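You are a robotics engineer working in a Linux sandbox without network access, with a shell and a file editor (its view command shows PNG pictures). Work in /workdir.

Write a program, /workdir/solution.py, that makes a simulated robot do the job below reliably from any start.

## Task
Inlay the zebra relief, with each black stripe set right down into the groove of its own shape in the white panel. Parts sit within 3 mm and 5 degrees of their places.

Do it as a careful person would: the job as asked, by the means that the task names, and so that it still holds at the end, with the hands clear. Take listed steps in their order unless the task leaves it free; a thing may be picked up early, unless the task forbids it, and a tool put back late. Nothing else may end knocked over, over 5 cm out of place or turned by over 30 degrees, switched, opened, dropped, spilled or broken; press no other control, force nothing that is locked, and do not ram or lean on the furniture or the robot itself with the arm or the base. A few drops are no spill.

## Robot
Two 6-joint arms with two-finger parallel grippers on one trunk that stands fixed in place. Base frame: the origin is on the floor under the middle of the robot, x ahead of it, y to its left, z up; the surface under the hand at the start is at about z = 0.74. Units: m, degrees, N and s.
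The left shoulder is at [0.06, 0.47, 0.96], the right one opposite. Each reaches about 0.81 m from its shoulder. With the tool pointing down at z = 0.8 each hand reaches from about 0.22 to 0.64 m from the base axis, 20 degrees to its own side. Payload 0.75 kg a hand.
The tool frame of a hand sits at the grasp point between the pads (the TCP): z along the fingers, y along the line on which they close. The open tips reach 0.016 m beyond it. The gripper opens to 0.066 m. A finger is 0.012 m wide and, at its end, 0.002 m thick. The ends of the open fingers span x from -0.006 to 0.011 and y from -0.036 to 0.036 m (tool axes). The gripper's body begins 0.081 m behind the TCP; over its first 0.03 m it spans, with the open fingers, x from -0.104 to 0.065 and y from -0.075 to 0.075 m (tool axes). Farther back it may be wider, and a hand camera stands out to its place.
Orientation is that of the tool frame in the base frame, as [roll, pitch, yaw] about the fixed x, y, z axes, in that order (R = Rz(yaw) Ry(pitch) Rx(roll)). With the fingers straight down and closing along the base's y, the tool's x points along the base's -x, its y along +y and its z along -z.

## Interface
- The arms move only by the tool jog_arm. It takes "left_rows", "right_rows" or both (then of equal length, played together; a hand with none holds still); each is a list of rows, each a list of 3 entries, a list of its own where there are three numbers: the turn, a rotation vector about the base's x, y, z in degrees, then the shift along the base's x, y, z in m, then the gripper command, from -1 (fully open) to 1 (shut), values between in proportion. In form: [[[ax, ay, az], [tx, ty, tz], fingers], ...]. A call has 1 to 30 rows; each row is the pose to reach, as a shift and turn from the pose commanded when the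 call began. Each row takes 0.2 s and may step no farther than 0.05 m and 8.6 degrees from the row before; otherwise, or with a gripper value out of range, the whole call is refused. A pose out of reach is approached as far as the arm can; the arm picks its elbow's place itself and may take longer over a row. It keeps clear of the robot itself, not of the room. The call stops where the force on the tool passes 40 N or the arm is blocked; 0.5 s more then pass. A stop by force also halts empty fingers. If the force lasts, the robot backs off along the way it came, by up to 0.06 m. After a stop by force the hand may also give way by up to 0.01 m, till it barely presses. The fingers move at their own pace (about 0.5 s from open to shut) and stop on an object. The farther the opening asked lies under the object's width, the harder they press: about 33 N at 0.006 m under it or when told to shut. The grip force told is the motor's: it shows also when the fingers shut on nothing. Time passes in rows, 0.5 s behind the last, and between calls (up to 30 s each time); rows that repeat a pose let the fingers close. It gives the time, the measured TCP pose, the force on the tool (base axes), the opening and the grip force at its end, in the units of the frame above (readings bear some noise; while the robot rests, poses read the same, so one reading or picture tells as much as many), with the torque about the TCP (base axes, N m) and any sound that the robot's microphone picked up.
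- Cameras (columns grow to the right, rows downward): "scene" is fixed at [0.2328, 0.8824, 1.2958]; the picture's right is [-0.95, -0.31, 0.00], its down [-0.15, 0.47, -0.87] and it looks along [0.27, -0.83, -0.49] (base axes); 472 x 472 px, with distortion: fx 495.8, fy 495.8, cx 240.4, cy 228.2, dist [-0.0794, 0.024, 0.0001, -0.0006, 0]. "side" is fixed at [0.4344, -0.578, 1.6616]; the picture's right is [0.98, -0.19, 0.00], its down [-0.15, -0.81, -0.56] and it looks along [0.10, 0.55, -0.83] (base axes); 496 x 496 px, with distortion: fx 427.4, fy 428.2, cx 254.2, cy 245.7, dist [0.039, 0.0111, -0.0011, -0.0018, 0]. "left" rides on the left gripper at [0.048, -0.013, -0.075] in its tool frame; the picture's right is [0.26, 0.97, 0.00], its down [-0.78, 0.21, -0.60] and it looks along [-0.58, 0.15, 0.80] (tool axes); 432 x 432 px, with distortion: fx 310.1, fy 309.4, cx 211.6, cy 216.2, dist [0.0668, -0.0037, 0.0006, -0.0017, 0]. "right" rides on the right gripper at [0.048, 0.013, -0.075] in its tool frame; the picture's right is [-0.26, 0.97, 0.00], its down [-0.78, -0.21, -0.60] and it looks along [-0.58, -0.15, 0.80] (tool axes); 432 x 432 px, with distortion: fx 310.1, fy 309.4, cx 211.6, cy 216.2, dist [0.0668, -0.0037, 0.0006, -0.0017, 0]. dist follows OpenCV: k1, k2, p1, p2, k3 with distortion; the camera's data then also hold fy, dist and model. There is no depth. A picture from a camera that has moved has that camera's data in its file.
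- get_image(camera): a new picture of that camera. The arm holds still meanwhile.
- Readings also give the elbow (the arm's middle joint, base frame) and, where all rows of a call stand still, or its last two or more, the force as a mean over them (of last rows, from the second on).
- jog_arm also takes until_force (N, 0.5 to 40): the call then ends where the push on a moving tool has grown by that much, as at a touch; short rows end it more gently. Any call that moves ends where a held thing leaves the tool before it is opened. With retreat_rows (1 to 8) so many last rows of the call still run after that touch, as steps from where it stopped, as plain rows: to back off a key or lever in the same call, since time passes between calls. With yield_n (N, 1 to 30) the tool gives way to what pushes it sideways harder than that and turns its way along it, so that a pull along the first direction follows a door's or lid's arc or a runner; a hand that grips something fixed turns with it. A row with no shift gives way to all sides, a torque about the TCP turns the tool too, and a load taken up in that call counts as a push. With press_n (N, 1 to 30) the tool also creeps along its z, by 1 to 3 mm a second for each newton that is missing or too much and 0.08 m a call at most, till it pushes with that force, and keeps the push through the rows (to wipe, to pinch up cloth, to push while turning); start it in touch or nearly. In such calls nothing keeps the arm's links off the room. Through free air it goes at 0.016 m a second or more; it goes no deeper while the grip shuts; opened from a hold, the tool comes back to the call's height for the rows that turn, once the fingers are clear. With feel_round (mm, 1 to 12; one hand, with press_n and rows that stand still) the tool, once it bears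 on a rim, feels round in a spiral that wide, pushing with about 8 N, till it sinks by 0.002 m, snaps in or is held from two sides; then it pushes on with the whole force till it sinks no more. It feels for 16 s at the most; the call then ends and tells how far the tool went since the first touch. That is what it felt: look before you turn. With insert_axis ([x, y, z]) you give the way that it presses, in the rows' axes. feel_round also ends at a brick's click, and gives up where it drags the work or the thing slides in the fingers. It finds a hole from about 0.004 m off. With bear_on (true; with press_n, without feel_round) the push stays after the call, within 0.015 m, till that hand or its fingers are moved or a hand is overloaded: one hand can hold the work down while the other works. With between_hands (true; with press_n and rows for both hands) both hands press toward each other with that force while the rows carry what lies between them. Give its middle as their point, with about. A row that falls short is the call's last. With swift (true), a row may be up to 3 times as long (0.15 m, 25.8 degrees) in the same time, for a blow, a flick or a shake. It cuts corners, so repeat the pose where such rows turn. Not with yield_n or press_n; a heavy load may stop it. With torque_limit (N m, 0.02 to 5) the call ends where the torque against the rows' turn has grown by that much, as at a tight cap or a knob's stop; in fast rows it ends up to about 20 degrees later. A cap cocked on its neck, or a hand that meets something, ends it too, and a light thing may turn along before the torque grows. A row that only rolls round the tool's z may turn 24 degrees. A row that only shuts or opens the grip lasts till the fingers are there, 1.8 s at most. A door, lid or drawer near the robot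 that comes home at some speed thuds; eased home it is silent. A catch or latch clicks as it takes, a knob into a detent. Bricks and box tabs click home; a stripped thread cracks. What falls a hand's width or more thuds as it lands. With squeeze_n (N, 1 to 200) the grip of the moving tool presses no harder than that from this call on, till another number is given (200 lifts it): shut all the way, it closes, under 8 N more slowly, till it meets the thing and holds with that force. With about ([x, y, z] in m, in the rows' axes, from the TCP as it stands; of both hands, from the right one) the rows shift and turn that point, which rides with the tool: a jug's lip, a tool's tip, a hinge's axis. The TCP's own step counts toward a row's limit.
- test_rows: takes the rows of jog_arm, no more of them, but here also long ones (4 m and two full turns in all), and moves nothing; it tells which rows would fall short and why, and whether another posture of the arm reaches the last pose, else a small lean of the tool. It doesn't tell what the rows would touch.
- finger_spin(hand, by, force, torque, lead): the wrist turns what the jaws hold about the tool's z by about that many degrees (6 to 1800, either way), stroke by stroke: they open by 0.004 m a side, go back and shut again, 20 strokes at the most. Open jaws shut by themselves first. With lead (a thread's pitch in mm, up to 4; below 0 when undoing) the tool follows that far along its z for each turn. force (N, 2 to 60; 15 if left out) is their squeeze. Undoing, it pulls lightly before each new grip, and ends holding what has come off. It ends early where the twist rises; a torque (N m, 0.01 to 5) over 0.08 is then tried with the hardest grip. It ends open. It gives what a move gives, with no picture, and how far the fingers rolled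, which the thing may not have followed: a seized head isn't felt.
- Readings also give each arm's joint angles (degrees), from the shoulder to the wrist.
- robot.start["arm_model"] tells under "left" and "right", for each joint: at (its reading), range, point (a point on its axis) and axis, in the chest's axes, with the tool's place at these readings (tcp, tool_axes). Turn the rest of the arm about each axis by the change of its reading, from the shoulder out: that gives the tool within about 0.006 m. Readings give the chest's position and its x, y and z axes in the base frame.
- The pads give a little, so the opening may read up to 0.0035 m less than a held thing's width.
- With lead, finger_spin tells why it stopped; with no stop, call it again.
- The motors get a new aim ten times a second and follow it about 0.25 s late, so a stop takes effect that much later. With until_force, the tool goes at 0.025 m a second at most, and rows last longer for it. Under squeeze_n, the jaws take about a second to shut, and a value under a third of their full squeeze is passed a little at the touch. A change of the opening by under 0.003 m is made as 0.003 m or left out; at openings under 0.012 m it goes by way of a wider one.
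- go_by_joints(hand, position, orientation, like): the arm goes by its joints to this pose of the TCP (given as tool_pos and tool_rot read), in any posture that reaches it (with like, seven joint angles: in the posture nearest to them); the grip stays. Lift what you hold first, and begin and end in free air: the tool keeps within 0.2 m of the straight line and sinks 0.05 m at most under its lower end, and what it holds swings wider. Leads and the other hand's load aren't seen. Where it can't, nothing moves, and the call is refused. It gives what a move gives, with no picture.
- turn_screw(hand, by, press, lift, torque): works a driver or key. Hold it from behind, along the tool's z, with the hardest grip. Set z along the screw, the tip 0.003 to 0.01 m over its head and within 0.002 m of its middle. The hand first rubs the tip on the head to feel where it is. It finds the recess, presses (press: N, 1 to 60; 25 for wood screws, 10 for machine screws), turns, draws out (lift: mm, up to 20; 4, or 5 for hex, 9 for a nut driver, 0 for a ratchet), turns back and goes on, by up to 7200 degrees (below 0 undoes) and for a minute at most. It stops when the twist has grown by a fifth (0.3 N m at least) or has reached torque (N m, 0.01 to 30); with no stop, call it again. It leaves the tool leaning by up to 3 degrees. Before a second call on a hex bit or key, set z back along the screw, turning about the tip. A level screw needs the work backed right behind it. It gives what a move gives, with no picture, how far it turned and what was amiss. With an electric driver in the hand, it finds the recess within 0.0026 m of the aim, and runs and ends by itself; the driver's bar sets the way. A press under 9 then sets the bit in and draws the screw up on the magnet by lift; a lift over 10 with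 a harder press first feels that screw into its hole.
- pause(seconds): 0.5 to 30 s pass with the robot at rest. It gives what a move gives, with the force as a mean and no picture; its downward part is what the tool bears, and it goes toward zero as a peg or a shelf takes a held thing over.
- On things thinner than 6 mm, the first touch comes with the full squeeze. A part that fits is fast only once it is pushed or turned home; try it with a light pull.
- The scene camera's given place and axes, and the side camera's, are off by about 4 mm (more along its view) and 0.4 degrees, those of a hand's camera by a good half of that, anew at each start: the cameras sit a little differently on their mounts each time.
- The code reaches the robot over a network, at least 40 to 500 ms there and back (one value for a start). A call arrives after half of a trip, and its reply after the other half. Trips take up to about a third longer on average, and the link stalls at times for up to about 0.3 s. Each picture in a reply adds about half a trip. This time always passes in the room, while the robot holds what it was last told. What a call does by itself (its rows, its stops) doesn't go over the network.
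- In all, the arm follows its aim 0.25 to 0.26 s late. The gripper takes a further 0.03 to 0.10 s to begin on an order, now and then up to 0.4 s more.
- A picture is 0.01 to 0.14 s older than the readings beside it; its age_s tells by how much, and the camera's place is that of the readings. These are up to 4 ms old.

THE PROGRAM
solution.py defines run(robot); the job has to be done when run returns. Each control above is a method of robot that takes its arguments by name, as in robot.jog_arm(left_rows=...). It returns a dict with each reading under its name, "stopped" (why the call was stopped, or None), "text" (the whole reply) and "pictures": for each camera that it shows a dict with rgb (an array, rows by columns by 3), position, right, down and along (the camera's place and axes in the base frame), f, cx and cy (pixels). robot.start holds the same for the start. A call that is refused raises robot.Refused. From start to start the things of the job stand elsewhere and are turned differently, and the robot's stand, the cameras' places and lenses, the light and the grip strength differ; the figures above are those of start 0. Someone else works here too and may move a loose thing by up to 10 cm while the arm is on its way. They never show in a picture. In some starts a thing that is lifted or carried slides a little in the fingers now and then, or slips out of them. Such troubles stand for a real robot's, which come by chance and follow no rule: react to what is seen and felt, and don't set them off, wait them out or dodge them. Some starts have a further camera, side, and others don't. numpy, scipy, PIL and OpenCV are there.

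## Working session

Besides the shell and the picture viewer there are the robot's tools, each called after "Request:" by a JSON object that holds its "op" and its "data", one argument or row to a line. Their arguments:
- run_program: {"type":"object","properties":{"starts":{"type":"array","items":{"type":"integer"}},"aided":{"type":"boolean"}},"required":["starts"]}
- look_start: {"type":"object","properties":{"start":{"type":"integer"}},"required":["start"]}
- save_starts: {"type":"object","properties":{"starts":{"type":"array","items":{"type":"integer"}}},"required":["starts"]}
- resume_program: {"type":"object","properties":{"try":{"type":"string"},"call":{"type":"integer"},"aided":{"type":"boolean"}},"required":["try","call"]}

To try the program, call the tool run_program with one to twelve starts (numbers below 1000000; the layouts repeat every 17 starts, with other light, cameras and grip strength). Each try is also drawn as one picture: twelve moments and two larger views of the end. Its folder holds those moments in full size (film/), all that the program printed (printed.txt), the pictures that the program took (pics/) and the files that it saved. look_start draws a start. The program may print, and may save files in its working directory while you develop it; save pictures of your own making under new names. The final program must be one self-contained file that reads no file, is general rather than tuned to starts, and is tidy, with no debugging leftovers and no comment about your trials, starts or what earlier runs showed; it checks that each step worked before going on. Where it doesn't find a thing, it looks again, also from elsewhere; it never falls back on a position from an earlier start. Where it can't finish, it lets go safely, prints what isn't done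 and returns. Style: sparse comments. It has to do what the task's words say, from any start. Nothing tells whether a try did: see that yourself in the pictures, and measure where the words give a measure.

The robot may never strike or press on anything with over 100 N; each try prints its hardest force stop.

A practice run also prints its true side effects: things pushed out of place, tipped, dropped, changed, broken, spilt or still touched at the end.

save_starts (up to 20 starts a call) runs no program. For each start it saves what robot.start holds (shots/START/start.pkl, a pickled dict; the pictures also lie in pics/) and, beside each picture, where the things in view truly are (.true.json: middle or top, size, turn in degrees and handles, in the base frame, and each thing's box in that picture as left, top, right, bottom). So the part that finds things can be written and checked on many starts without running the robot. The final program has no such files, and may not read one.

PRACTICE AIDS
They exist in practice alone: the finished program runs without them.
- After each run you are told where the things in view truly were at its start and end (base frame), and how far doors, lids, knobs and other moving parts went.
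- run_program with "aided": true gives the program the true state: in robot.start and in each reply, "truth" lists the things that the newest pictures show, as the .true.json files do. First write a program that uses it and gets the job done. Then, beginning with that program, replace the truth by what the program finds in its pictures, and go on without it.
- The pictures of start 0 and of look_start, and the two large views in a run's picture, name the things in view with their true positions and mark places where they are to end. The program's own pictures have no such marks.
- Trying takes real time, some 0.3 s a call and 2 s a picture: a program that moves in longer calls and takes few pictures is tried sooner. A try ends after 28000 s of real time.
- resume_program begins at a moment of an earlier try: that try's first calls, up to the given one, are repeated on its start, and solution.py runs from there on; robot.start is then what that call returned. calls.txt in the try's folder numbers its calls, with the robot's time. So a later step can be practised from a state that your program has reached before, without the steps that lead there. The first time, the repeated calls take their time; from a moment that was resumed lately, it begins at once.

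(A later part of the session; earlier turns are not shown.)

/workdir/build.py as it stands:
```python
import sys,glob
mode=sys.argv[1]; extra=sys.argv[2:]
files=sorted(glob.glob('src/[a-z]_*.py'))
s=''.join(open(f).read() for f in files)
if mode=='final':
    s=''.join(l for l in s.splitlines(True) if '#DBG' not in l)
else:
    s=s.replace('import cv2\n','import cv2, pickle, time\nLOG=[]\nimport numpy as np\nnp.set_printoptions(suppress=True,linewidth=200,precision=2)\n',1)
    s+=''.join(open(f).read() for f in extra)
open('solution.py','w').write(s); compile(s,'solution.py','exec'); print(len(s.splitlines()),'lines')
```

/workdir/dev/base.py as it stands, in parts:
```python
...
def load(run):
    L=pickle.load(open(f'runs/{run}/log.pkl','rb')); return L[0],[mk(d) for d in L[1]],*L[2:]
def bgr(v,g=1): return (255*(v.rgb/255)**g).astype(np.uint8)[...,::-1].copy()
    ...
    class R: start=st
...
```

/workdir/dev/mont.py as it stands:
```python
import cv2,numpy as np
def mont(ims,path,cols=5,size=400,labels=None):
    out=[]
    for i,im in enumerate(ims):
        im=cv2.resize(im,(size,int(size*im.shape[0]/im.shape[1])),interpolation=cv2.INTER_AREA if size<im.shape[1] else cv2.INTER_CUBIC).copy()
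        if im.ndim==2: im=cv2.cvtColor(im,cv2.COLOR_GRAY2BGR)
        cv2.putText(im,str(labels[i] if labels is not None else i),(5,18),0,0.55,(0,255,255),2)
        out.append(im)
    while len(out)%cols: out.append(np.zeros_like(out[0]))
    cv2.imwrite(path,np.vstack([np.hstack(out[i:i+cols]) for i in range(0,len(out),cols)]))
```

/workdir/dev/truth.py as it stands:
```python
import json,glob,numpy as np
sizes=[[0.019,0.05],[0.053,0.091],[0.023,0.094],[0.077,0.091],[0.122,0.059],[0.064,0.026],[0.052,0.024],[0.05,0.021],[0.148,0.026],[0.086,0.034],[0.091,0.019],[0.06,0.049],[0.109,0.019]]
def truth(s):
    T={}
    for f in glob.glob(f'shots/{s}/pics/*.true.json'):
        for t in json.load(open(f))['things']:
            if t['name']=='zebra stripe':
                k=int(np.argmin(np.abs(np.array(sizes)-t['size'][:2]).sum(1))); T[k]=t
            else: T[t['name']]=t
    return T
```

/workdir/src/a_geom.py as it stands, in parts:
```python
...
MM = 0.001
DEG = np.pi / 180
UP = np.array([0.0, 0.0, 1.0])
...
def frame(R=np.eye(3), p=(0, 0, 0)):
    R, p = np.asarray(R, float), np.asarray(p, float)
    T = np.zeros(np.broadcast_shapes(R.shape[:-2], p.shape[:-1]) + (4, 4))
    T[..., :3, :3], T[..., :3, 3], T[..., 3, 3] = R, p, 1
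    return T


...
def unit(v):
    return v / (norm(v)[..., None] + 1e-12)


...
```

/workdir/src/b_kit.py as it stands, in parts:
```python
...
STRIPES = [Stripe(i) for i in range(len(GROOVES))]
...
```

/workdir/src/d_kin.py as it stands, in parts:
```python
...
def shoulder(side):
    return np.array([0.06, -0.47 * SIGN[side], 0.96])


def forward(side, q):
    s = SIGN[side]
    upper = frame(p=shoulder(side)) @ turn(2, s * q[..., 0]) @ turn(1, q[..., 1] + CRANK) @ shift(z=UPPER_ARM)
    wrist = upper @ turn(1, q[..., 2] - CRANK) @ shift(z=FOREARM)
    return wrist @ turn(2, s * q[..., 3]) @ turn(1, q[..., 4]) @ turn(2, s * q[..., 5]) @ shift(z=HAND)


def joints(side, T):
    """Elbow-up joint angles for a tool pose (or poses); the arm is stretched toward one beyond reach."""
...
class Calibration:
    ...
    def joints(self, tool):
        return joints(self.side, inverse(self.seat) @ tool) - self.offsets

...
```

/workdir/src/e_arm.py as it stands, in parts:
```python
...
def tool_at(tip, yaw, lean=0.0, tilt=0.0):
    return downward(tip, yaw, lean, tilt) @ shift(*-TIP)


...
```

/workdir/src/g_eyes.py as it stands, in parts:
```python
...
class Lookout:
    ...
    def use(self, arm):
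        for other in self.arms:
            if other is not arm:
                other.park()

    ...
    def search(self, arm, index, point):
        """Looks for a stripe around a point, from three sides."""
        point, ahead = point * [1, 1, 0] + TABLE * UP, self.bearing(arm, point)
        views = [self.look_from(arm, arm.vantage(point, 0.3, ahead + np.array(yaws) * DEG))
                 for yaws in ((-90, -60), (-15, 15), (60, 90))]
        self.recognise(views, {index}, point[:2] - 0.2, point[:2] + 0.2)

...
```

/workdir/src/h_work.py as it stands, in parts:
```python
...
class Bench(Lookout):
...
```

View /workdir/runs/013_start0/film.png

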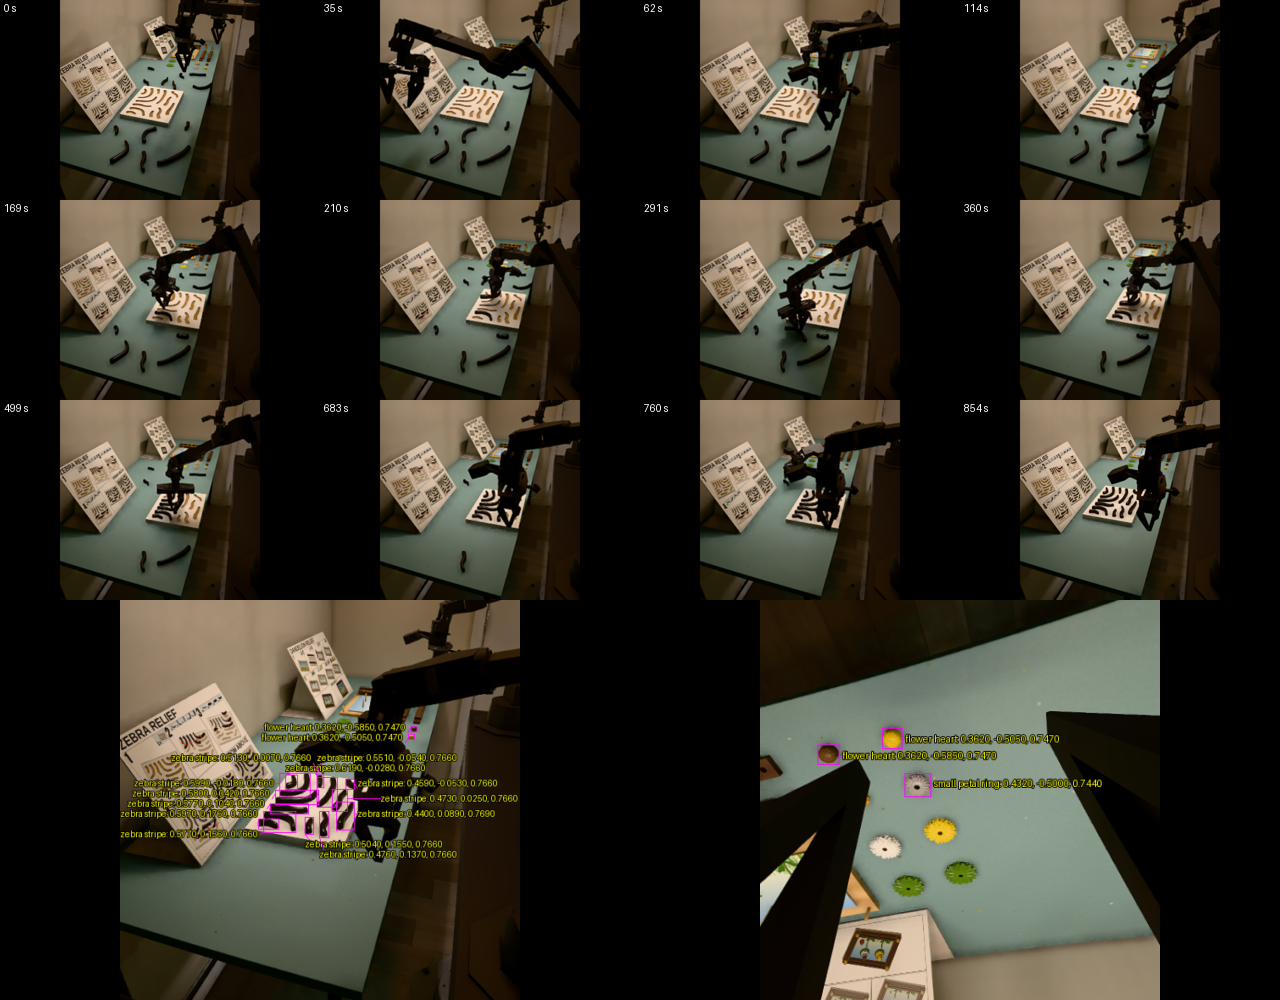

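```bash
cd /workdir; python dev/notes.py 013_start0 0 1000 hover | cut -c1-900
```

```text
38s v12 cal left n11 miss 0.45 seat 2.2 -16.0 0.2
78s v24 cal right n9 miss 0.20 seat 6.7 -16.0 -0.8
78s v24 found 0:0.73 1:0.8 2:0.91 3:0.83 4:0.85 5:0.89 6:0.88 7:0.69 8:0.65 9:0.82 10:0.9 11:0.82 12:0.95
78s v24 job 7 left cost 4.2 lean/tilt 0.0 0.0 rest (0.353,0.239,0.740,90) | v25 sight 7 q0.70 [-1.2 -0.2 -0.2 0.0] | grasp [-0.3 -1.1 -0.4] gap 50 | shut 13.3/13.0 [-0.4 -1.1 -0.7] | set_down [0.8 -0.1 -0.2]
118s v26 find_panel n1204 1.00 (0.546,0.042,0.762,0) | shove0 [0.6 -0.8 2.1] F[-5.7 6.4 6.3] | shove1 [8.0 1.9 3.8] F[14.6 -13.6 -4.1]
142s v27 find_panel n1182 1.00 (0.421,0.044,0.762,2)
142s v27 job 1 left cost 0.2 lean/tilt 0.0 0.0  | v28 sight 1 q0.86 [0.4 0.5 -0.1 -0.0] | grasp [-0.5 -0.7 -1.4] gap 50 | shut 12.5/12.7 [-0.5 -0.1 -1.8] | in_hand 1 n81 0.98 q0.83 x1 [0.8 -0.5 -0.1 -0.1 0.9 -0.3] | v30 track 1 n325 0.99 [0.0 0.0 -0.1 0.1 -0.0 -0.2] | tap [1.3 0.1 0.2] r[0.0 -0.2 -0.3] F8 | v32 track 1 n1034 0.99 [0.1 0.1 -0.1 -0.0 0.1 -0.1] | v32 seat 1 n127 0.96 q0.83 z 0.2 -0.0 xy 0.8
173s v32 job 3 left cost 0.6 lean/tilt -6.0 0.0  | v33 sight 3 q0.64 [-0.1 -0.0 0.4 0.0] | grasp [0.3 0.0 -0.2] gap 34 | shut 12.5/12.6 [-0.2 -0.1 -1.1] | in_hand 3 n49 0.94 q0.80 x5 [-1.0 -0.6 -1.4 4.1 1.1 -0.4] | v35 track 3 n614 1.00 [0.0 0.1 -0.0 0.2 -0.2 -0.2] | tap [2.0 -0.0 5.3] r[-0.4 0.2 -0.3] F25 | tap [2.1 -0.0 5.2] r[-0.4 0.2 -0.3] F14 | tap [2.1 0.7 5.2] r[-0.4 0.2 0.0] F19 | tap [2.3 0.3 5.0] r[-0.4 0.3 -0.2] F30 | tap [2.4 0.4 5.0] r[-0.4 0.4 -0.2] F28 | tap [4.0 -1.4 4.9] r[-0.9 0.5 -0.2] F14 | in_hand 3 n49 0.94 q0.81 x1 [-0.1 0.6 0.6 -1.0 0.2 0.3] | v37 track 3 n566 1.00 [0.0 0.1 -0.2 0.6 -2.0 -0.1] | tap [1.9 -1.7 8.4] r[-0.8 0.3 -0.2] F14 | tap [4.2 -3.8 8.7] r[-1.5 0.6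 -0.1] F26 | tap [2.6 -0.0 4.7] r[-0.1 0.2 -0.2] F14 | tap [3.2 -0.6 4.4] r[-0.3 0.2 -0.2] F15 | tap [1.4 0.1 4.7] r[0.0 0.1 -0.1] F12 | tap [1.5 0.1 4.7] r[-0.1 0.1 -0.2] F16 | in_hand 3 n41 0.77 q0.66
284s v41 trouble 3 stripe 3 doesn't go into its groove | set_down [0.6 1.0 3.5] | set_down [2.6 -0.2 3.1] | set_down [3.1 -0.4 3.0]
298s v41 job 0 left cost 0.8 lean/tilt -12.0 0.0  | v42 sight 0 q0.71 [-0.7 0.1 -0.2 -0.1] | grasp [-1.1 0.5 -2.0] gap 50 | grasp [0.2 -0.1 0.5] gap 50 | shut 13.7/13.0 [0.4 -0.4 1.2] | in_hand 0 n37 1.00 q0.82 x1 [-0.2 -0.1 -1.1 0.8 -0.8 0.1] | v44 track 0 n522 1.00 [-0.2 0.0 -0.2 1.3 -1.6 -0.2] | tap [1.1 -1.6 3.0] r[-0.4 0.1 -0.4] F18 | tap [1.1 -1.0 -0.5] r[-0.3 0.1 -0.4] F7 | v46 track 0 n1178 1.00 [-0.0 0.1 -0.3 1.1 -0.8 -0.2] | v46 seat 0 n73 0.95 q0.88 z 0.2 -0.1 xy 0.6
340s v46 job 3 left cost 1.2 lean/tilt -12.0 0.0  | v47 sight 3 q0.81 [1.8 2.8 0.9 -0.2] | grasp [-0.3 0.9 -1.0] gap 32 | shut 13.3/13.2 [0.5 0.6 -1.4] | in_hand 3 n79 1.00 q0.89 x1 [-1.0 -0.5 -0.5 -0.3 -0.6 0.0] | v49 track 3 n644 1.00 [-0.1 0.0 -0.0 0.3 0.0 -0.1] | tap [2.2 -2.5 5.0] r[-0.8 0.4 -0.2] F8 | tap [2.2 -2.5 5.1] r[-0.7 0.6 -0.1] F10 | tap [1.1 -1.2 4.2] r[-0.3 0.2 -0.2] F10 | tap [1.2 -1.2 4.1] r[-0.3 0.3 -0.3] F14 | tap [1.1 -0.5 0.8] r[-0.0 0.1 -0.1] F23 | v51 track 3 n1040 1.00 [-0.0 0.1 -0.0 -0.1 0.0 -0.0] | v51 seat 3 n152 0.94 q0.83 z -0.2 -0.4 xy 0.8
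383s v51 job 4 right cost 3.7 lean/tilt -12.0 0.0  | v52 sight 4 q0.78 [-0.2 -0.2 0.2 0.1] | grasp [1.1 0.6 0.5] gap 50 | shut 13.3/13.4 [1.4 0.2 0.1] | in_hand 4 n57 1.00 q0.89 x1 [-0.1 0.7 0.4 -0.4 0.3 -0.1] | v54 track 4 n357 1.00 [0.1 0.0 0.0 0.2 -0.1 0.1] | tap [0.2 0.1 0.3] r[-0.2 0.1 0.0] F20 | v56 track 4 n485 1.00 [0.0 -0.0 0.1 0.1 0.2 0.1] | v56 seat 4 n171 1.00 q0.92 z 0.2 -0.2 xy 0.7
418s v56 job 2 right cost 10.6 lean/tilt -12.0 0.0 rest (0.333,-0.181,0.740,-60) | v57 sight 2 q0.93 [0.2 -0.2 0.1 0.1] | grasp [-0.1 -1.3 0.3] gap 30 | shut 12.1/12.3 [-0.4 -0.2 -0.0] | set_down [-0.1 -0.6 -0.2]
445s v57 job 2 left cost 5.1 lean/tilt 30.0 0.0  | v58 sight 2 q0.76 [-0.6 1.4 -0.1 -0.2] | grasp [-0.0 -0.2 -1.7] gap 17 | grasp [-0.7 0.1 0.6] gap 17 | shut 11.3/11.4 [-0.8 -0.3 1.7] | in_hand 2 n46 0.82 q0.69 x5 [-0.5 -0.8 -2.3 0.3 -0.2 0.1] | v60 track 2 n155 1.00 [-0.1 -0.0 -0.2 0.1 -0.1 -0.0] | tap [0.3 0.2 0.1] r[0.2 0.1 -0.2] F14 | v62 track 2 n356 1.00 [0.0 0.1 0.1 -0.1 0.2 0.0] | v62 seat 2 n114 0.96 q0.87 z -0.2 -0.4 xy 0.6
483s v62 job 7 left cost 0.0 lean/tilt 0.0 0.0  | v63 sight 7 q0.82 [-0.7 0.0 -0.2 0.0] | grasp [-0.9 -0.0 -0.7] gap 29 | shut 13.7/13.0 [-1.3 0.4 -1.0] | in_hand 7 n32 0.94 q0.77 x1 [-0.0 -0.5 -1.6 0.7 -0.1 -0.0] | v65 track 7 n476 1.00 [-0.0 0.0 0.0 -0.2 -0.1 0.0] | tap [0.8 0.7 -0.4] r[0.1 -0.2 -0.3] F9 | v67 track 7 n661 1.00 [0.1 -0.0 0.0 0.1 0.2 0.2] | v67 seat 7 n77 0.99 q0.87 z 0.2 -0.0 xy 0.9
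516s v67 job 8 left cost 0.7 lean/tilt -12.0 0.0  | v68 sight 8 q0.80 [-0.1 -0.3 -0.4 0.0] | grasp [-2.9 -0.1 -0.6] gap 50 | shut 12.5/12.3 [-2.0 -0.4 -0.9] | in_hand 8 n62 1.00 q0.92 x1 [0.3 0.7 -0.2 -0.7 0.2 -0.1] | v70 track 8 n438 1.00 [0.0 0.1 -0.0 -0.1 -0.2 -0.3] | tap [0.6 -0.5 0.4] r[0.2 0.3 -0.1] F7 | v72 track 8 n735 1.00 [-0.0 0.0 0.0 0.4 -0.0 -0.1] | v72 seat 8 n142 1.00 q0.93 z 0.1 -0.1 xy 0.6
549s v72 job 5 right cost 3.9 lean/tilt -24.0 0.0  | v73 sight 5 q0.86 [-0.3 0.1 -0.2 0.2] | grasp [0.9 -1.0 -0.7] gap 50 | shut 14.4/13.5 [1.2 -1.2 -0.7] | in_hand 5 n40 1.00 q0.83 x1 [0.1 0.3 1.5 -0.0 1.8 0.0] | v75 track 5 n97 1.00 [-0.1 0.0 -0.1 -0.1 -0.2 0.1] | tap [0.5 0.8 0.8] r[-0.1 0.1 0.1] F18 | v77 track 5 n242 1.00 [-0.0 0.0 0.1 0.3 0.5 0.1] | v77 seat 5 n104 1.00 q0.93 z 0.2 -0.2 xy 0.6
590s v77 job 6 right cost 7.1 lean/tilt 36.0 0.0 rest (0.573,-0.381,0.740,30) | v78 sight 6 q0.68 [-0.2 0.2 0.3 -0.1] | grasp [1.3 0.8 1.4] gap 50 | shut 12.5/13.0 [2.4 0.3 1.4] | set_down [2.0 0.6 0.2]
611s v78 job 6 right cost 0.3 lean/tilt -6.0 0.0  | v79 sight 6 q0.79 [1.2 0.2 -0.6 -0.1] | grasp [-0.4 2.0 -1.3] gap 50 | shut 12.9/13.0 [-0.6 2.0 -1.6] | in_hand 6 n42 1.00 q0.86 x1 [-0.2 0.3 0.9 -0.1 -0.4 -0.5] | v81 track 6 n137 1.00 [0.0 0.0 -0.0 -0.2 -0.1 0.2] | tap [0.5 2.0 4.6] r[-0.2 0.1 -0.3] F8 | tap [0.9 2.5 4.2] r[-0.3 0.3 -0.1] F12 | tap [-0.0 0.2 -0.5] r[-0.1 -0.1 -0.0] F7 | v83 track 6 n219 1.00 [-0.0 0.0 0.0 -0.0 -0.0 0.2] | v83 seat 6 n83 0.94 q0.87 z 0.2 -0.2 xy 0.5
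648s v83 job 10 right cost 0.9 lean/tilt -12.0 0.0  | v84 sight 10 q0.89 [-0.1 0.0 0.1 0.2] | grasp [2.2 0.5 1.5] gap 50 | shut 12.1/12.3 [2.3 0.6 0.5] | in_hand 10 n71 0.99 q0.89 x1 [0.1 0.3 0.0 -0.0 0.1 0.5] | v86 track 10 n221 1.00 [-0.0 -0.0 0.0 0.1 -0.1 0.2] | tap [0.3 0.9 1.2] r[-0.1 0.2 -0.1] F9 | v88 track 10 n391 1.00 [-0.0 0.0 -0.1 0.0 0.7 0.3] | v88 seat 10 n115 0.99 q0.89 z 0.3 -0.2 xy 0.6
679s v88 job 9 left cost 0.2 lean/tilt -6.0 0.0  | v89 sight 9 q0.81 [0.1 0.3 -0.6 0.1] | grasp [-0.0 1.3 0.5] gap 50 | shut 12.5/12.8 [0.5 1.1 0.4] | in_hand 9 n66 0.99 q0.83 x1 [0.3 -0.3 -0.2 0.5 0.3 -0.1] | v91 track 9 n175 0.99 [0.0 -0.1 -0.1 -0.1 -0.3 -0.1] | tap [1.3 0.6 -0.1] r[-0.1 -0.1 -0.1] F11 | v93 track 9 n494 0.99 [0.0 0.1 0.1 0.1 0.4 0.2] | v93 seat 9 n113 0.92 q0.75 z 0.3 -1.1 xy 0.4
717s v93 job 12 right cost 3.3 lean/tilt 12.0 0.0  | v94 sight 12 q0.72 [0.1 -0.2 -0.1 -0.2] | grasp [3.3 0.8 0.6] gap 50 | grasp [-0.3 -0.6 -1.1] gap 50 | shut 11.3/11.9 [-0.8 -0.9 -1.0] | in_hand 12 n60 0.98 q0.87 x1 [-0.1 -0.7 0.3 0.1 -0.2 -0.2] | v96 track 12 n104 1.00 [-0.1 0.1 -0.1 0.0 -0.1 0.6] | tap [1.7 2.4 4.0] r[0.4 -0.7 -0.2] F21 | tap [0.7 1.9 1.8] r[0.1 -0.5 -0.1] F9 | v98 track 12 n167 0.99 [0.1 0.0 0.1 0.2 0.0 -0.3] | v98 seat 12 n76 0.67 q0.58 z -1.3 -3.7 xy 2.8
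753s v98 job 11 right cost 12.7 lean/tilt 36.0 8.0 rest (0.553,-0.241,0.740,90) | v99 sight 11 q0.74 [-1.0 0.1 0.1 -0.2] | grasp [0.9 -1.5 0.4] gap 50 | shut 12.9/12.3 [0.6 -0.9 -0.1] | set_down [1.8 -0.2 1.4]
775s v99 job 11 right cost 0.1 lean/tilt 0.0 0.0  | v100 sight 11 q0.78 [3.4 -1.6 0.1 -0.0] | grasp [-0.3 0.0 0.3] gap 50 | shut 12.5/12.3 [0.7 -0.2 0.3] | in_hand 11 n47 0.85 q0.71 x1 [-0.2 0.1 0.7 0.2 -0.1 -0.2] | v102 track 11 n92 1.00 [-0.0 0.0 0.0 -0.2 -0.3 0.5] | tap [0.1 -0.6 -0.2] r[-0.0 0.1 0.1] F8 | v104 track 11 n159 1.00 [0.1 -0.1 -0.0 -0.3 -0.1 -0.1] | v104 seat 11 n105 0.93 q0.84 z 0.5 -0.2 xy 1.0
827s v105 find_panel n190 1.00 (0.422,0.040,0.762,1) | shove0 [0.4 0.5 -0.3] F[-0.5 0.5 5.1] | shove1 [-6.4 -2.6 -2.1] F[-18.5 17.8 4.3]
850s v106 find_panel n137 0.70 (0.564,0.040,0.761,2)
```

```bash
cd /workdir && python dev/notes.py 013_start4 0 1000 hover,grasp,shut,track | cut -c1-600 | head -40; grep -n -i "short" -r runs/013_start4/printed.txt | head -5; tail -30 runs/013_start4/calls.txt | cut -c1-300 | head -12; ls runs/013_start4 runs/013_start4/pics | head -20
```

```text
41s v12 cal left n12 miss 0.15 seat 8.5 -5.4 0.7
83s v24 cal right n9 miss 0.24 seat 5.8 -4.4 -0.7
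83s v24 found 0:0.83 1:0.88 2:0.84 3:0.8 4:0.83 5:0.77 6:0.82 7:0.89 8:0.79 9:0.88 10:0.87 11:0.82 12:0.84
83s v24 job 4 right cost 6.2 lean/tilt 0.0 0.0 rest (0.258,-0.054,0.740,30) | v25 sight 4 q0.72 [-0.1 -0.4 -0.4 -0.2] | set_down [0.1 0.0 0.0]
121s v26 find_panel n1185 1.00 (0.449,0.099,0.762,0) | shove0 [0.8 -0.1 1.0] F[-8.2 11.1 5.6] | shove1 [6.6 0.4 3.7] F[11.7 -12.6 -4.7]
137s v27 find_panel n1205 1.00 (0.419,0.100,0.762,1)
137s v27 job 0 left cost 0.0 lean/tilt 0.0 0.0  | v28 sight 0 q0.79 [-0.0 -0.5 0.2 0.1] | in_hand 0 n39 1.00 q0.82 x1 [0.1 -0.0 -1.1 0.4 0.1 -0.0] | tap [0.4 0.4 0.1] r[-0.3 -0.1 -0.1] F9 | v32 seat 0 n84 1.00 q0.88 z 0.5 -0.1 xy 1.0
173s v32 job 1 left cost 0.2 lean/tilt 0.0 0.0  | v33 sight 1 q0.81 [-0.1 -0.5 0.1 0.4]
185s v33 trouble 1 the fingers didn't get hold of stripe 1
189s v33 job 3 left cost 0.5 lean/tilt -6.0 0.0  | v34 sight 3 q0.76 [-0.1 -0.4 -0.0 0.2] | in_hand 3 n63 0.98 q0.88 x1 [0.5 0.9 -0.6 -1.4 -0.5 0.3] | tap [1.9 -2.0 5.4] r[0.7 -0.3 0.2] F15 | tap [2.7 -2.4 5.3] r[1.0 -0.3 0.3] F19 | tap [-0.0 -0.1 0.6] r[-0.1 0.1 -0.1] F10 | v38 seat 3 n146 0.97 q0.88 z -0.0 -0.0 xy 0.6
230s v38 job 4 left cost 1.3 lean/tilt 12.0 0.0 
233s v38 trouble 4 the left arm was stopped: out of reach
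233s v38 job 1 left cost 1.2 lean/tilt -6.0 0.0  | v39 sight 1 q0.17 [2.5 1.0 0.5 -0.0]
251s v42 found 1:0.81(0.480,0.356,0.740,104)
251s v42 trouble 1 stripe 1 isn't where it was
251s v42 job 1 left cost 1.0 lean/tilt -6.0 0.0  | v43 sight 1 q0.82 [0.3 -0.3 -0.2 0.5] | in_hand 1 n73 0.99 q0.88 x1 [0.6 -0.7 0.1 0.4 -0.1 -0.5] | tap [0.1 0.6 -0.1] r[-0.0 -0.3 0.1] F6 | v47 seat 1 n137 1.00 q0.90 z 0.2 -0.0 xy 0.6
281s v47 job 4 left cost 2.2 lean/tilt 12.0 0.0 
285s v47 trouble 4 the left arm was stopped: out of reach
285s v47 job 4 left cost 2.5 lean/tilt -18.0 0.0 
286s v47 trouble 4 the left arm was stopped: out of reach
286s v47 job 4 left cost 3.2 lean/tilt -18.0 0.0 
286s v47 trouble 4 the left arm was stopped: out of reach
286s v47 job 4 left cost 3.2 lean/tilt 12.0 0.0 
287s v47 trouble 4 the left arm was stopped: out of reach
287s v47 job 4 left cost 4.6 lean/tilt 18.0 0.0 
288s v47 trouble 4 the left arm was stopped: out of reach
288s v47 job 2 right cost 5.0 lean/tilt 6.0 0.0 rest (0.218,0.086,0.740,90) | v48 sight 2 q0.83 [-0.1 0.0 0.1 -0.1]
311s v48 trouble 2 the right arm was stopped: out of reach
150 267.7 s jog_arm
151 267.9 s get_image
152 269.6 s jog_arm
153 271.0 s jog_arm
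154 272.7 s jog_arm
155 274.3 s jog_arm
156 276.4 s jog_arm
157 278.1 s jog_arm
158 278.3 s get_image
159 281.1 s jog_arm
160 281.3 s get_image
161 284.6 s jog_arm
runs/013_start4:
calls.txt
film
film.png
log.pkl
pics
printed.txt
solution.py

runs/013_start4/pics:
000_left.json
000_left.png
000_right.json
000_right.png
000_scene.json
000_scene.png
000_side.json
000_side.png
004_left.json
004_left.png
```

```bash
cd /workdir && cat > dev/show.py <<'E'
from base import *
run=sys.argv[1]; P,V,N,M=load(run); idx=[int(a) for a in sys.argv[2:]]
mont([bgr(V[i-1],.75) for i in idx],'view/t.png',min(4,len(idx)),400,[f'v{i}' for i in idx])
E
python dev/show.py 013_start0 33 34 35 37 95 96 97 98
```

```text
(no output)
```

View /workdir/view/t.png

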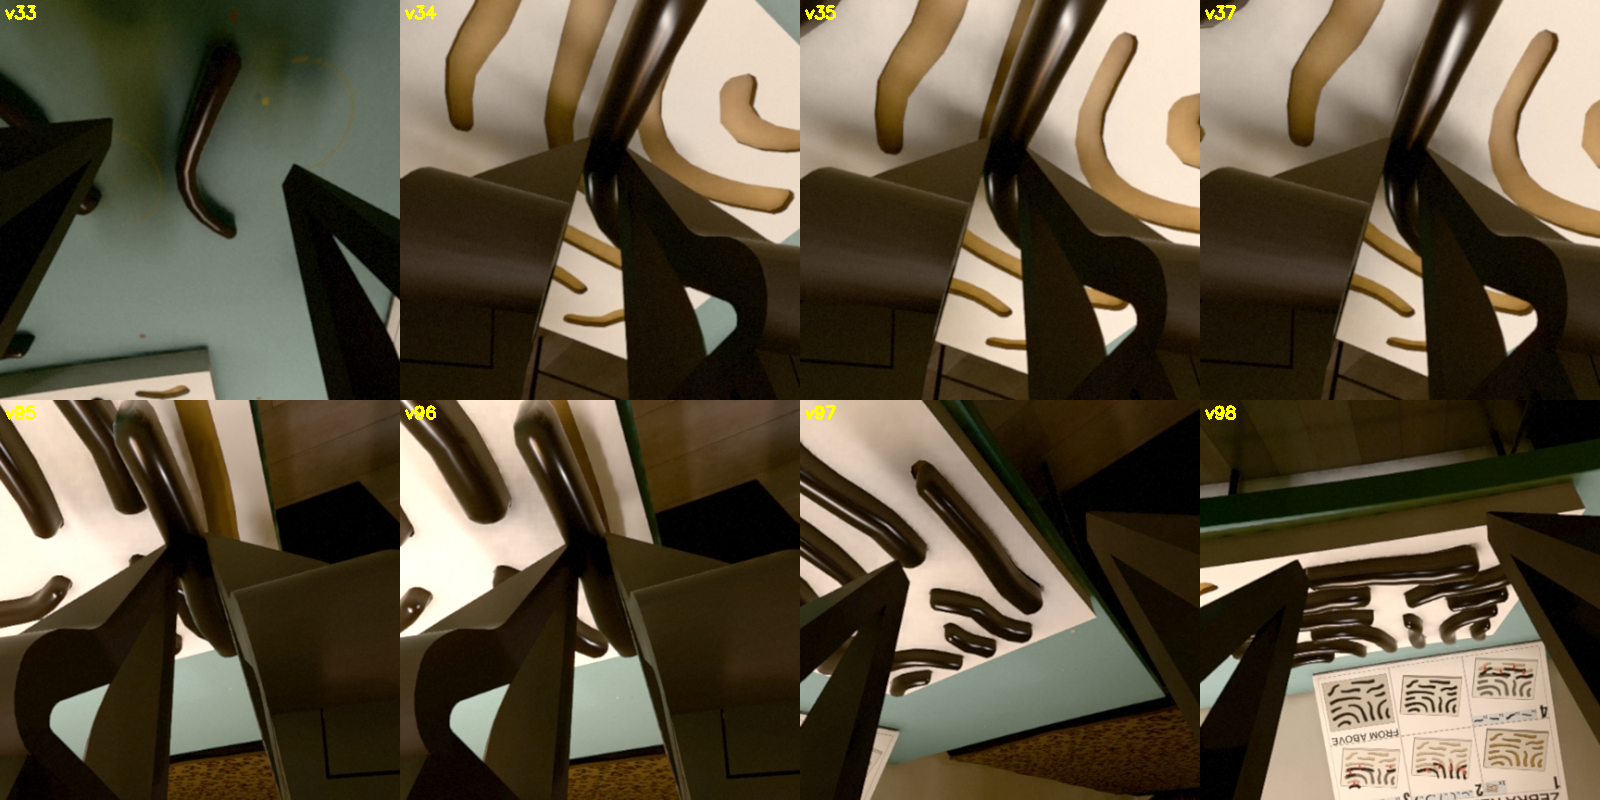

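```bash
cd /workdir && cat > dev/tp1.py <<'E'
from base import *
for run in sys.argv[1:]:
    P,V,N,M=load(run); h=[]; first=True
    for t,v,k,*a in N:
        if k=='job': idx,side=a[:2]; sh=shoulder(side); d=unit(((P@STRIPES[idx].seat)[:3,3]-sh-[.12*(run[-1]=='0'),0,0])*[1,1,0]); R=np.array([d,np.cross(UP,d),UP])
        if k=='hover': h.append(R@a[0]/MM); first=True
        if k=='tap' and first:
            print(idx,side[0],' '.join('[%.1f %.1f %.1f]'%tuple(x) for x in h),'->','[%.1f %.1f %.1f]'%tuple(R@a[0]/MM)); h=[]; first=False
E
python dev/tp1.py 013_start0 013_start4
```

```text
1 l [0.6 -0.2 8.7] -> [0.9 0.9 0.2]
3 l [0.9 0.2 11.6] [2.1 -0.1 8.5] [0.5 0.1 8.8] -> [1.5 1.4 5.3]
3 l [0.1 0.3 7.6] -> [1.0 1.9 5.2]
3 l [-0.5 -2.0 8.9] [0.3 0.6 7.4] -> [1.4 2.0 5.0]
3 l [2.6 -0.2 11.4] [2.9 -0.3 11.3] [0.9 0.0 8.6] -> [2.5 0.1 8.4]
3 l [-1.4 -1.0 9.3] [-1.6 -0.7 8.9] [-0.0 0.4 8.2] -> [1.9 1.9 4.7]
3 l [-0.2 -1.3 10.2] [0.8 0.1 8.6] [-0.2 0.8 7.6] -> [0.9 1.0 4.7]
3 l [-0.1 -0.2 9.6] -> [2.5 0.1 8.2]
3 l [2.2 -1.1 11.9] [0.8 -0.2 9.0] [1.0 -0.2 8.8] -> [1.7 0.2 8.6]
3 l [-2.5 -1.1 8.8] [-0.2 0.5 6.8] -> [0.4 0.9 5.7]
3 l [0.4 0.3 8.4] -> [1.1 2.1 3.3]
3 l [-1.3 -0.8 8.0] [-0.4 -0.1 9.8] -> [2.4 0.4 7.1]
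3 l [-1.3 -0.9 10.1] [-0.2 -1.1 9.1] [0.1 -1.1 8.6] -> [2.5 1.7 3.1]
0 l [-0.1 -0.4 9.6] -> [1.8 -0.7 3.0]
3 l [0.6 -0.1 9.0] -> [3.3 -0.2 5.0]
3 l [-1.6 -0.2 9.3] [-1.6 0.5 7.1] [-0.9 0.8 7.0] -> [1.6 -0.1 4.2]
3 l [-0.5 -0.1 10.4] -> [1.1 0.4 0.8]
4 r [-0.4 -0.4 9.2] -> [0.2 -0.1 0.3]
2 l [0.8 -0.6 9.8] [2.1 -0.5 10.0] [-0.8 0.2 6.0] -> [0.1 0.3 0.1]
7 l [0.7 -0.4 9.7] [0.3 -0.6 8.8] -> [0.1 1.0 -0.4]
8 l [0.5 -0.5 10.9] -> [0.7 0.2 0.4]
5 r [-0.7 -0.5 8.2] [-0.7 -0.5 7.9] [-0.4 0.4 8.3] -> [0.9 0.2 0.8]
6 r [0.6 -0.2 9.4] -> [1.8 1.1 4.6]
6 r [-0.8 -0.9 6.9] [2.2 -0.5 12.1] [0.5 0.0 7.4] -> [0.1 0.1 -0.5]
10 r [0.4 -1.1 9.4] [-0.2 -0.2 7.6] -> [1.0 0.3 1.2]
9 l [-0.2 -0.2 9.4] -> [0.5 1.3 -0.1]
12 r [-1.1 0.3 4.2] [-1.1 0.4 6.1] [0.0 -0.3 7.6] -> [2.9 -0.3 4.0]
11 r [-0.4 -0.5 9.0] -> [-0.4 -0.5 -0.2]
0 l [-1.4 0.4 8.6] [1.7 0.3 8.4] [1.5 0.2 8.1] -> [0.2 0.6 0.1]
3 l [-0.9 0.1 10.1] [0.6 1.4 9.5] [0.8 0.2 9.6] -> [2.8 -0.1 5.4]
3 l [-0.2 1.0 8.8] [-1.4 0.4 7.4] [0.5 0.0 7.5] -> [0.0 -0.1 0.6]
1 l [0.5 0.3 8.3] -> [-0.2 0.6 -0.1]
```

```bash
cd /workdir && cat > dev/tp2.py <<'E'
from base import *
def trueaims(run):
    P,V,N,M=load(run); C={}; out=[]
    for side,touch,q0,a0,batch,q1,t in M:
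        if side not in C: C[side]=forward(side,q0)
        o=forward(side,a0); T=forward(side,batch); c=C[side]
        Tt=frame(T[:,:3,:3]@o[:3,:3].T@c[:3,:3],c[:3,3]+T[:,:3,3]-o[:3,3])
        out.append((side,touch,q0,joints(side,c),joints(side,Tt),q1,t)); C[side]=Tt[-1]
    return out
if __name__=='__main__':
  for side,touch,q0,a0,A,q1,t in trueaims(sys.argv[1]):
    if float(sys.argv[2])<t<float(sys.argv[3]):
        f=lambda v:' '.join('%5.2f'%x for x in v/DEG)
        print('%3.0f'%t,'T' if touch else ' ','%2d'%len(A),'da',f(A[-1]-a0),'| dq',f(q1-q0),'| e',f(A[-1]-q1))
E
python dev/tp2.py 013_start0 155 168; echo; python dev/tp2.py 013_start0 495 508; echo;  python dev/tp2.py 013_start0 695 708; echo;  python dev/tp2.py 013_start0 732 744
```

```text
159   20 da 15.17  4.31 -11.62 -0.77  9.83 -84.97 | dq 14.57  1.37 -10.33  1.15  8.37 -86.63 | e  0.23  1.14 -1.87 -0.55  0.88  0.34
161    4 da  1.94  3.08 -2.23 -0.92 -1.87  2.45 | dq  1.71  3.17 -2.33 -0.59 -1.09  1.94 | e  0.45  1.05 -1.77 -0.88  0.10  0.86
162    4 da -0.31  0.99  1.19  1.07 -2.28 -0.65 | dq  0.11  0.62  1.03  0.52 -3.15 -0.32 | e  0.04  1.41 -1.61 -0.33  0.97  0.52
164    4 da -0.20  0.80  0.21  0.24  0.40 -0.02 | dq -0.20  0.95  0.19  0.30  0.16  0.16 | e  0.04  1.26 -1.60 -0.39  1.21  0.34
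166 T  5 da  0.02  0.97  0.19 -0.19 -1.56 -0.19 | dq -0.06  0.91  0.08 -0.13 -1.04  0.07 | e  0.12  1.33 -1.49 -0.44  0.69  0.09
167 T  1 da  0.00 -0.00  0.00 -0.00 -0.00  0.00 | dq  0.02 -0.01  0.01  0.07 -0.13 -0.32 | e  0.10  1.34 -1.50 -0.51  0.82  0.41

499   18 da  4.55 11.78 -27.27 -1.02 15.94 -82.93 | dq  4.09 10.38 -27.49  0.05 16.74 -83.55 | e  0.46  0.81 -1.00 -1.04 -0.37  0.68
500    4 da  1.90  0.54  3.89 -0.39 -4.03  2.39 | dq  1.75  0.43  3.21  0.08 -3.90  1.53 | e  0.61  0.92 -0.32 -1.50 -0.51  1.53
502    4 da  0.06  1.45  0.15  0.17 -1.02  1.78 | dq  0.05  1.42  0.13 -0.04 -0.56  1.75 | e  0.62  0.95 -0.31 -1.29 -0.97  1.57
503    3 da  0.02  0.46  0.16  0.20 -1.07  0.05 | dq  0.10  0.50  0.15  0.01 -1.24 -0.03 | e  0.54  0.92 -0.30 -1.10 -0.80  1.64
504    2 da -0.28  0.13  0.05  0.07 -0.20  0.05 | dq -0.09  0.06  0.11  0.29 -0.15 -0.08 | e  0.36  0.99 -0.35 -1.31 -0.84  1.76
506 T  5 da  0.04  1.22  0.08 -0.35 -1.13  0.14 | dq -0.21  1.07  0.18  0.03 -1.25  0.05 | e  0.60  1.13 -0.45 -1.69 -0.71  1.86
508 T  1 da  0.00  0.00 -0.00 -0.00 -0.00  0.00 | dq  0.00 -0.02 -0.00 -0.00  0.03  0.00 | e  0.60  1.16 -0.45 -1.69 -0.74  1.86

701   30 da 44.77  9.55 -22.31 -15.92 18.39 -129.86 | dq 43.59  8.15 -23.11 -12.91 19.56 -132.34 | e  0.83  0.67 -0.48 -1.76 -0.82  1.32
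701    1 da  0.00 -0.00  0.00  0.00  0.00 -0.00 | dq  0.03  0.08 -0.15 -0.08  0.13 -0.03 | e  0.80  0.58 -0.33 -1.68 -0.95  1.35
703    4 da  1.83 -2.35  5.10 -0.35 -4.54  2.43 | dq  1.91 -0.29  4.73 -0.60 -4.56  2.17 | e  0.71 -1.48  0.03 -1.42 -0.93  1.62
705    4 da -0.35  3.39  0.23  0.70 -1.52 -0.40 | dq  0.02  1.03  0.44  0.55 -1.52  0.11 | e  0.35  0.89 -0.17 -1.27 -0.93  1.11
706    3 da -0.19  0.62 -0.07  0.11 -0.58 -0.14 | dq -0.17  0.64  0.08  0.13 -0.72 -0.11 | e  0.33  0.86 -0.32 -1.30 -0.78  1.08
708 T  5 da -0.02  1.28  0.15 -0.38 -1.40  0.40 | dq -0.20  1.11  0.11 -0.06 -1.37 -0.01 | e  0.51  1.03 -0.28 -1.62 -0.82  1.48

735   20 da 43.56 43.66 -87.86 12.64 45.67 -42.31 | dq 44.08 42.07 -85.68 10.62 44.93 -38.92 | e  0.48  1.65 -3.09 -1.32  0.17  0.65
737    4 da  1.65  0.14  3.53 -0.54 -4.06  1.78 | dq  1.46  1.12  0.68  0.00 -2.59  0.83 | e  0.67  0.67 -0.25 -1.87 -1.30  1.60
738    4 da -0.57  1.46  1.16  0.98 -1.16  0.39 | dq -0.24  1.11  1.72  0.41 -1.69  0.95 | e  0.34  1.02 -0.81 -1.30 -0.77  1.04
740    3 da -0.04 -2.60  0.33  0.21 -0.71 -0.63 | dq -0.04 -0.17  0.45  0.36 -0.79 -0.52 | e  0.34 -1.41 -0.93 -1.45 -0.69  0.94
741    3 da -0.00 -0.26 -0.54 -0.33  0.43 -0.13 | dq  0.00 -0.14 -0.10 -0.01  0.24  0.03 | e  0.33 -1.53 -1.37 -1.77 -0.50  0.78
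742    2 da -0.01 -0.04 -0.29 -0.10  0.17 -0.17 | dq -0.03 -0.10 -0.08 -0.11 -0.09 -0.45 | e  0.35 -1.47 -1.58 -1.77 -0.24  1.06
744 T  4 da  0.07  3.70 -0.46  0.22 -0.99  0.31 | dq  0.01  0.48 -0.15 -0.02 -1.01  0.10 | e  0.40  1.75 -1.90 -1.52 -0.22  1.27
```

```bash
cd /workdir && cat > dev/x6.py <<'E'
def run(robot):
    B=Bench(robot); B.use(None); out=[]
    a=B.arms[0]; o=forward('left',a.aim)
    for y in (.4,.3,.2,.1,0,-.1):
      for yaw in (-135,-90,-45,0,45,90):
        for lean,z in ((0,.747),(25,.747),(0,.805),(-20,.805),(25,.805)):
            T=tool_at(np.array([[x,y,z] for x in np.arange(.36,.09,-.01)]),yaw*DEG,lean*DEG)
            rows=[[Rotation.from_matrix(t[:3,:3]@o[:3,:3].T).as_rotvec(degrees=True).tolist(),(t-o)[:3,3].tolist(),-1] for t in T]
            try: r=robot.test_rows(left_rows=rows); out.append((y,yaw,lean,z,r['text']))
            except robot.Refused as e: out.append((y,yaw,lean,z,'REF '+str(e)))
    pickle.dump(out,open('log.pkl','wb'))
E
python build.py dbg dev/x6.py
```

```text
1284 lines
```

Request:
{"op": "run_program", "data": {
  "starts": [4]
}}

```text
start 4: the program ran to its end; ended at 45 s after 182 calls; force stops 0; side effects: none; picture: runs/014_start4/film.png
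truly, at the start (base frame, m): zebra stripe middle [0.478, 0.367, 0.749], turned 19.0 degrees; zebra stripe middle [0.397, 0.339, 0.749], turned 23.0 degrees; zebra stripe middle [0.449, -0.197, 0.749], turned -3.0 degrees; zebra stripe middle [0.578, 0.397, 0.749], turned 7.0 degrees; zebra stripe middle [0.261, -0.052, 0.749], turned -97.0 degrees; zebra stripe middle [0.461, -0.297, 0.749], turned 84.0 degrees; zebra stripe middle [0.532, -0.194, 0.749], turned -108.0 degrees; zebra stripe middle [0.329, 0.371, 0.749], turned 100.0 degrees; zebra stripe middle [0.214, 0.372, 0.749], turned -72.0 degrees; zebra stripe middle [0.296, 0.459, 0.749], turned -87.0 degrees; zebra stripe middle [0.389, -0.148, 0.749], turned -93.0 degrees; zebra stripe middle [0.532, -0.11, 0.749], turned 48.0 degrees; zebra stripe middle [0.326, -0.221, 0.749], turned 109.0 degrees; grooved panel middle [0.442, 0.105, 0.751], turned -90.0 degrees; zebra leaflet middle [0.701, 0.086, 0.873], turned -90.0 degrees
truly, at the end (base frame, m): zebra stripe middle [0.478, 0.367, 0.749], turned 19.0 degrees; zebra stripe middle [0.397, 0.339, 0.749], turned 23.0 degrees; zebra stripe middle [0.449, -0.197, 0.749], turned -3.0 degrees; zebra stripe middle [0.578, 0.397, 0.749], turned 7.0 degrees; zebra stripe middle [0.261, -0.052, 0.749], turned -97.0 degrees; zebra stripe middle [0.461, -0.297, 0.749], turned 84.0 degrees; zebra stripe middle [0.532, -0.194, 0.749], turned -108.0 degrees; zebra stripe middle [0.329, 0.371, 0.749], turned 100.0 degrees; zebra stripe middle [0.214, 0.372, 0.749], turned -72.0 degrees; zebra stripe middle [0.296, 0.459, 0.749], turned -87.0 degrees; zebra stripe middle [0.389, -0.148, 0.749], turned -93.0 degrees; zebra stripe middle [0.532, -0.11, 0.749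], turned 48.0 degrees; zebra stripe middle [0.326, -0.221, 0.749], turned 109.0 degrees; flower heart middle [0.262, -0.455, 0.747], turned -90.0 degrees; small petal ring middle [0.332, -0.45, 0.744], turned -90.0 degrees; flower heart middle [0.262, -0.535, 0.747], turned -90.0 degrees
```

```bash
cd /workdir && python - <<'E'
import pickle
O=pickle.load(open('runs/014_start4/log.pkl','rb'))
for i in (0,100,130,135): print(O[i][:4],O[i][4][:700],'\n')
E
```

```text
(0.4, -135, 0, 0.747) left hand would fall short: row 13, 14, 15, 16, 17, 18, 19, 20, 21, 22, 23, 24, 25, 26, 27 (row 13: the arm would meet the robot's body; short by 0.005 m and 0.0 degrees; no clear posture reaches the last pose from here) 

(0.1, -45, 0, 0.747) left hand would fall short: row 14, 15, 16, 17, 18, 19, 20, 21, 22, 23, 24, 25, 26, 27 (row 14: the arm would meet the robot's body; short by 0.009 m and 0.0 degrees; no clear posture reaches the last pose from here) 

(0, -45, 0, 0.747) left hand would fall short: row 14, 15, 16, 17, 18, 19, 20, 21, 22, 23, 24, 25, 26, 27 (row 14: the arm would meet the robot's body; short by 0.008 m and 0.0 degrees; no clear posture reaches the last pose from here) 

(0, 0, 0, 0.747) left hand would fall short: row 15, 16, 17, 18, 19, 20, 21, 22, 23, 24, 25, 26, 27 (row 15: the arm would meet the robot's body; short by 0.012 m and 0.0 degrees; no clear posture reaches the last pose from here) 
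```

```bash
cd /workdir && cat > dev/sc1.py <<'E'
from base import *
import re
O=pickle.load(open('runs/014_start4/log.pkl','rb')); R={}
for y,yaw,lean,z,t in O:
    m=re.search(r'\(row (\d+): ([^;]*); short by ([\d.]+) m and ([\d.]+)',t)
    s='  ok '
    if m:
        x=.36-.01*(int(m[1])-1)+float(m[3]); s=('%5.0f'%(x*1000) if 'body' in m[2] else '  '+m[2][:3]) if int(m[1])>1 else '  <1 '
    R.setdefault((lean,z,y),[]).append(s)
for k in sorted(R): print(k,''.join(R[k]))
print(set(re.search(r'\(row (\d+): ([^;]*)',t)[2] for *_,t in O if 'row' in t and '(' in t))
E
python dev/sc1.py
```

```text
(-20, 0.805, -0.1)   <1   <1   <1   <1   <1   230
(-20, 0.805, 0)   238  <1   <1   185  212  230
(-20, 0.805, 0.1)   238  230  212  185  212  230
(-20, 0.805, 0.2)   238  230  211  185  211  230
(-20, 0.805, 0.3)   238  230  211  185  211  230
(-20, 0.805, 0.4)   249  230  211  185  211  240
(0, 0.747, -0.1)   <1   <1   <1   <1   <1   <1 
(0, 0.747, 0)   245  251  238  232  237  251
(0, 0.747, 0.1)   245  251  239  232  238  251
(0, 0.747, 0.2)   245  251  238  233  237  251
(0, 0.747, 0.3)   245  251  238  232  238  251
(0, 0.747, 0.4)   245  251  238  232  238  251
(0, 0.805, -0.1)   <1   <1   <1   <1   <1   <1 
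(0, 0.805, 0)   222  226  220  190  220  226
(0, 0.805, 0.1)   222  226  219  190  219  226
(0, 0.805, 0.2)   222  226  220  191  220  226
(0, 0.805, 0.3)   222  226  220  189  220  226
(0, 0.805, 0.4)   227  226  220  193  225  227
(25, 0.747, -0.1)   <1   253  269  <1   <1   <1 
(25, 0.747, 0)   219  254  268  275  268  <1 
(25, 0.747, 0.1)   219  254  269  275  268  252
(25, 0.747, 0.2)   219  254  268  275  267  252
(25, 0.747, 0.3)   219  254  269  275  268  252
(25, 0.747, 0.4)   219  254  269  275  268  252
(25, 0.805, -0.1)   <1   231  237  <1   <1   <1 
(25, 0.805, 0)   212  231  236  208  236  <1 
(25, 0.805, 0.1)   212  231  236  208  236  230
(25, 0.805, 0.2)   212  231  237  208  235  230
(25, 0.805, 0.3)   212  231  237  208  235  230
(25, 0.805, 0.4)   211  240  251  240  248  230
{"the arm would meet the robot's body", 'joint 2 at its end (1 is at the shoulder)'}
```

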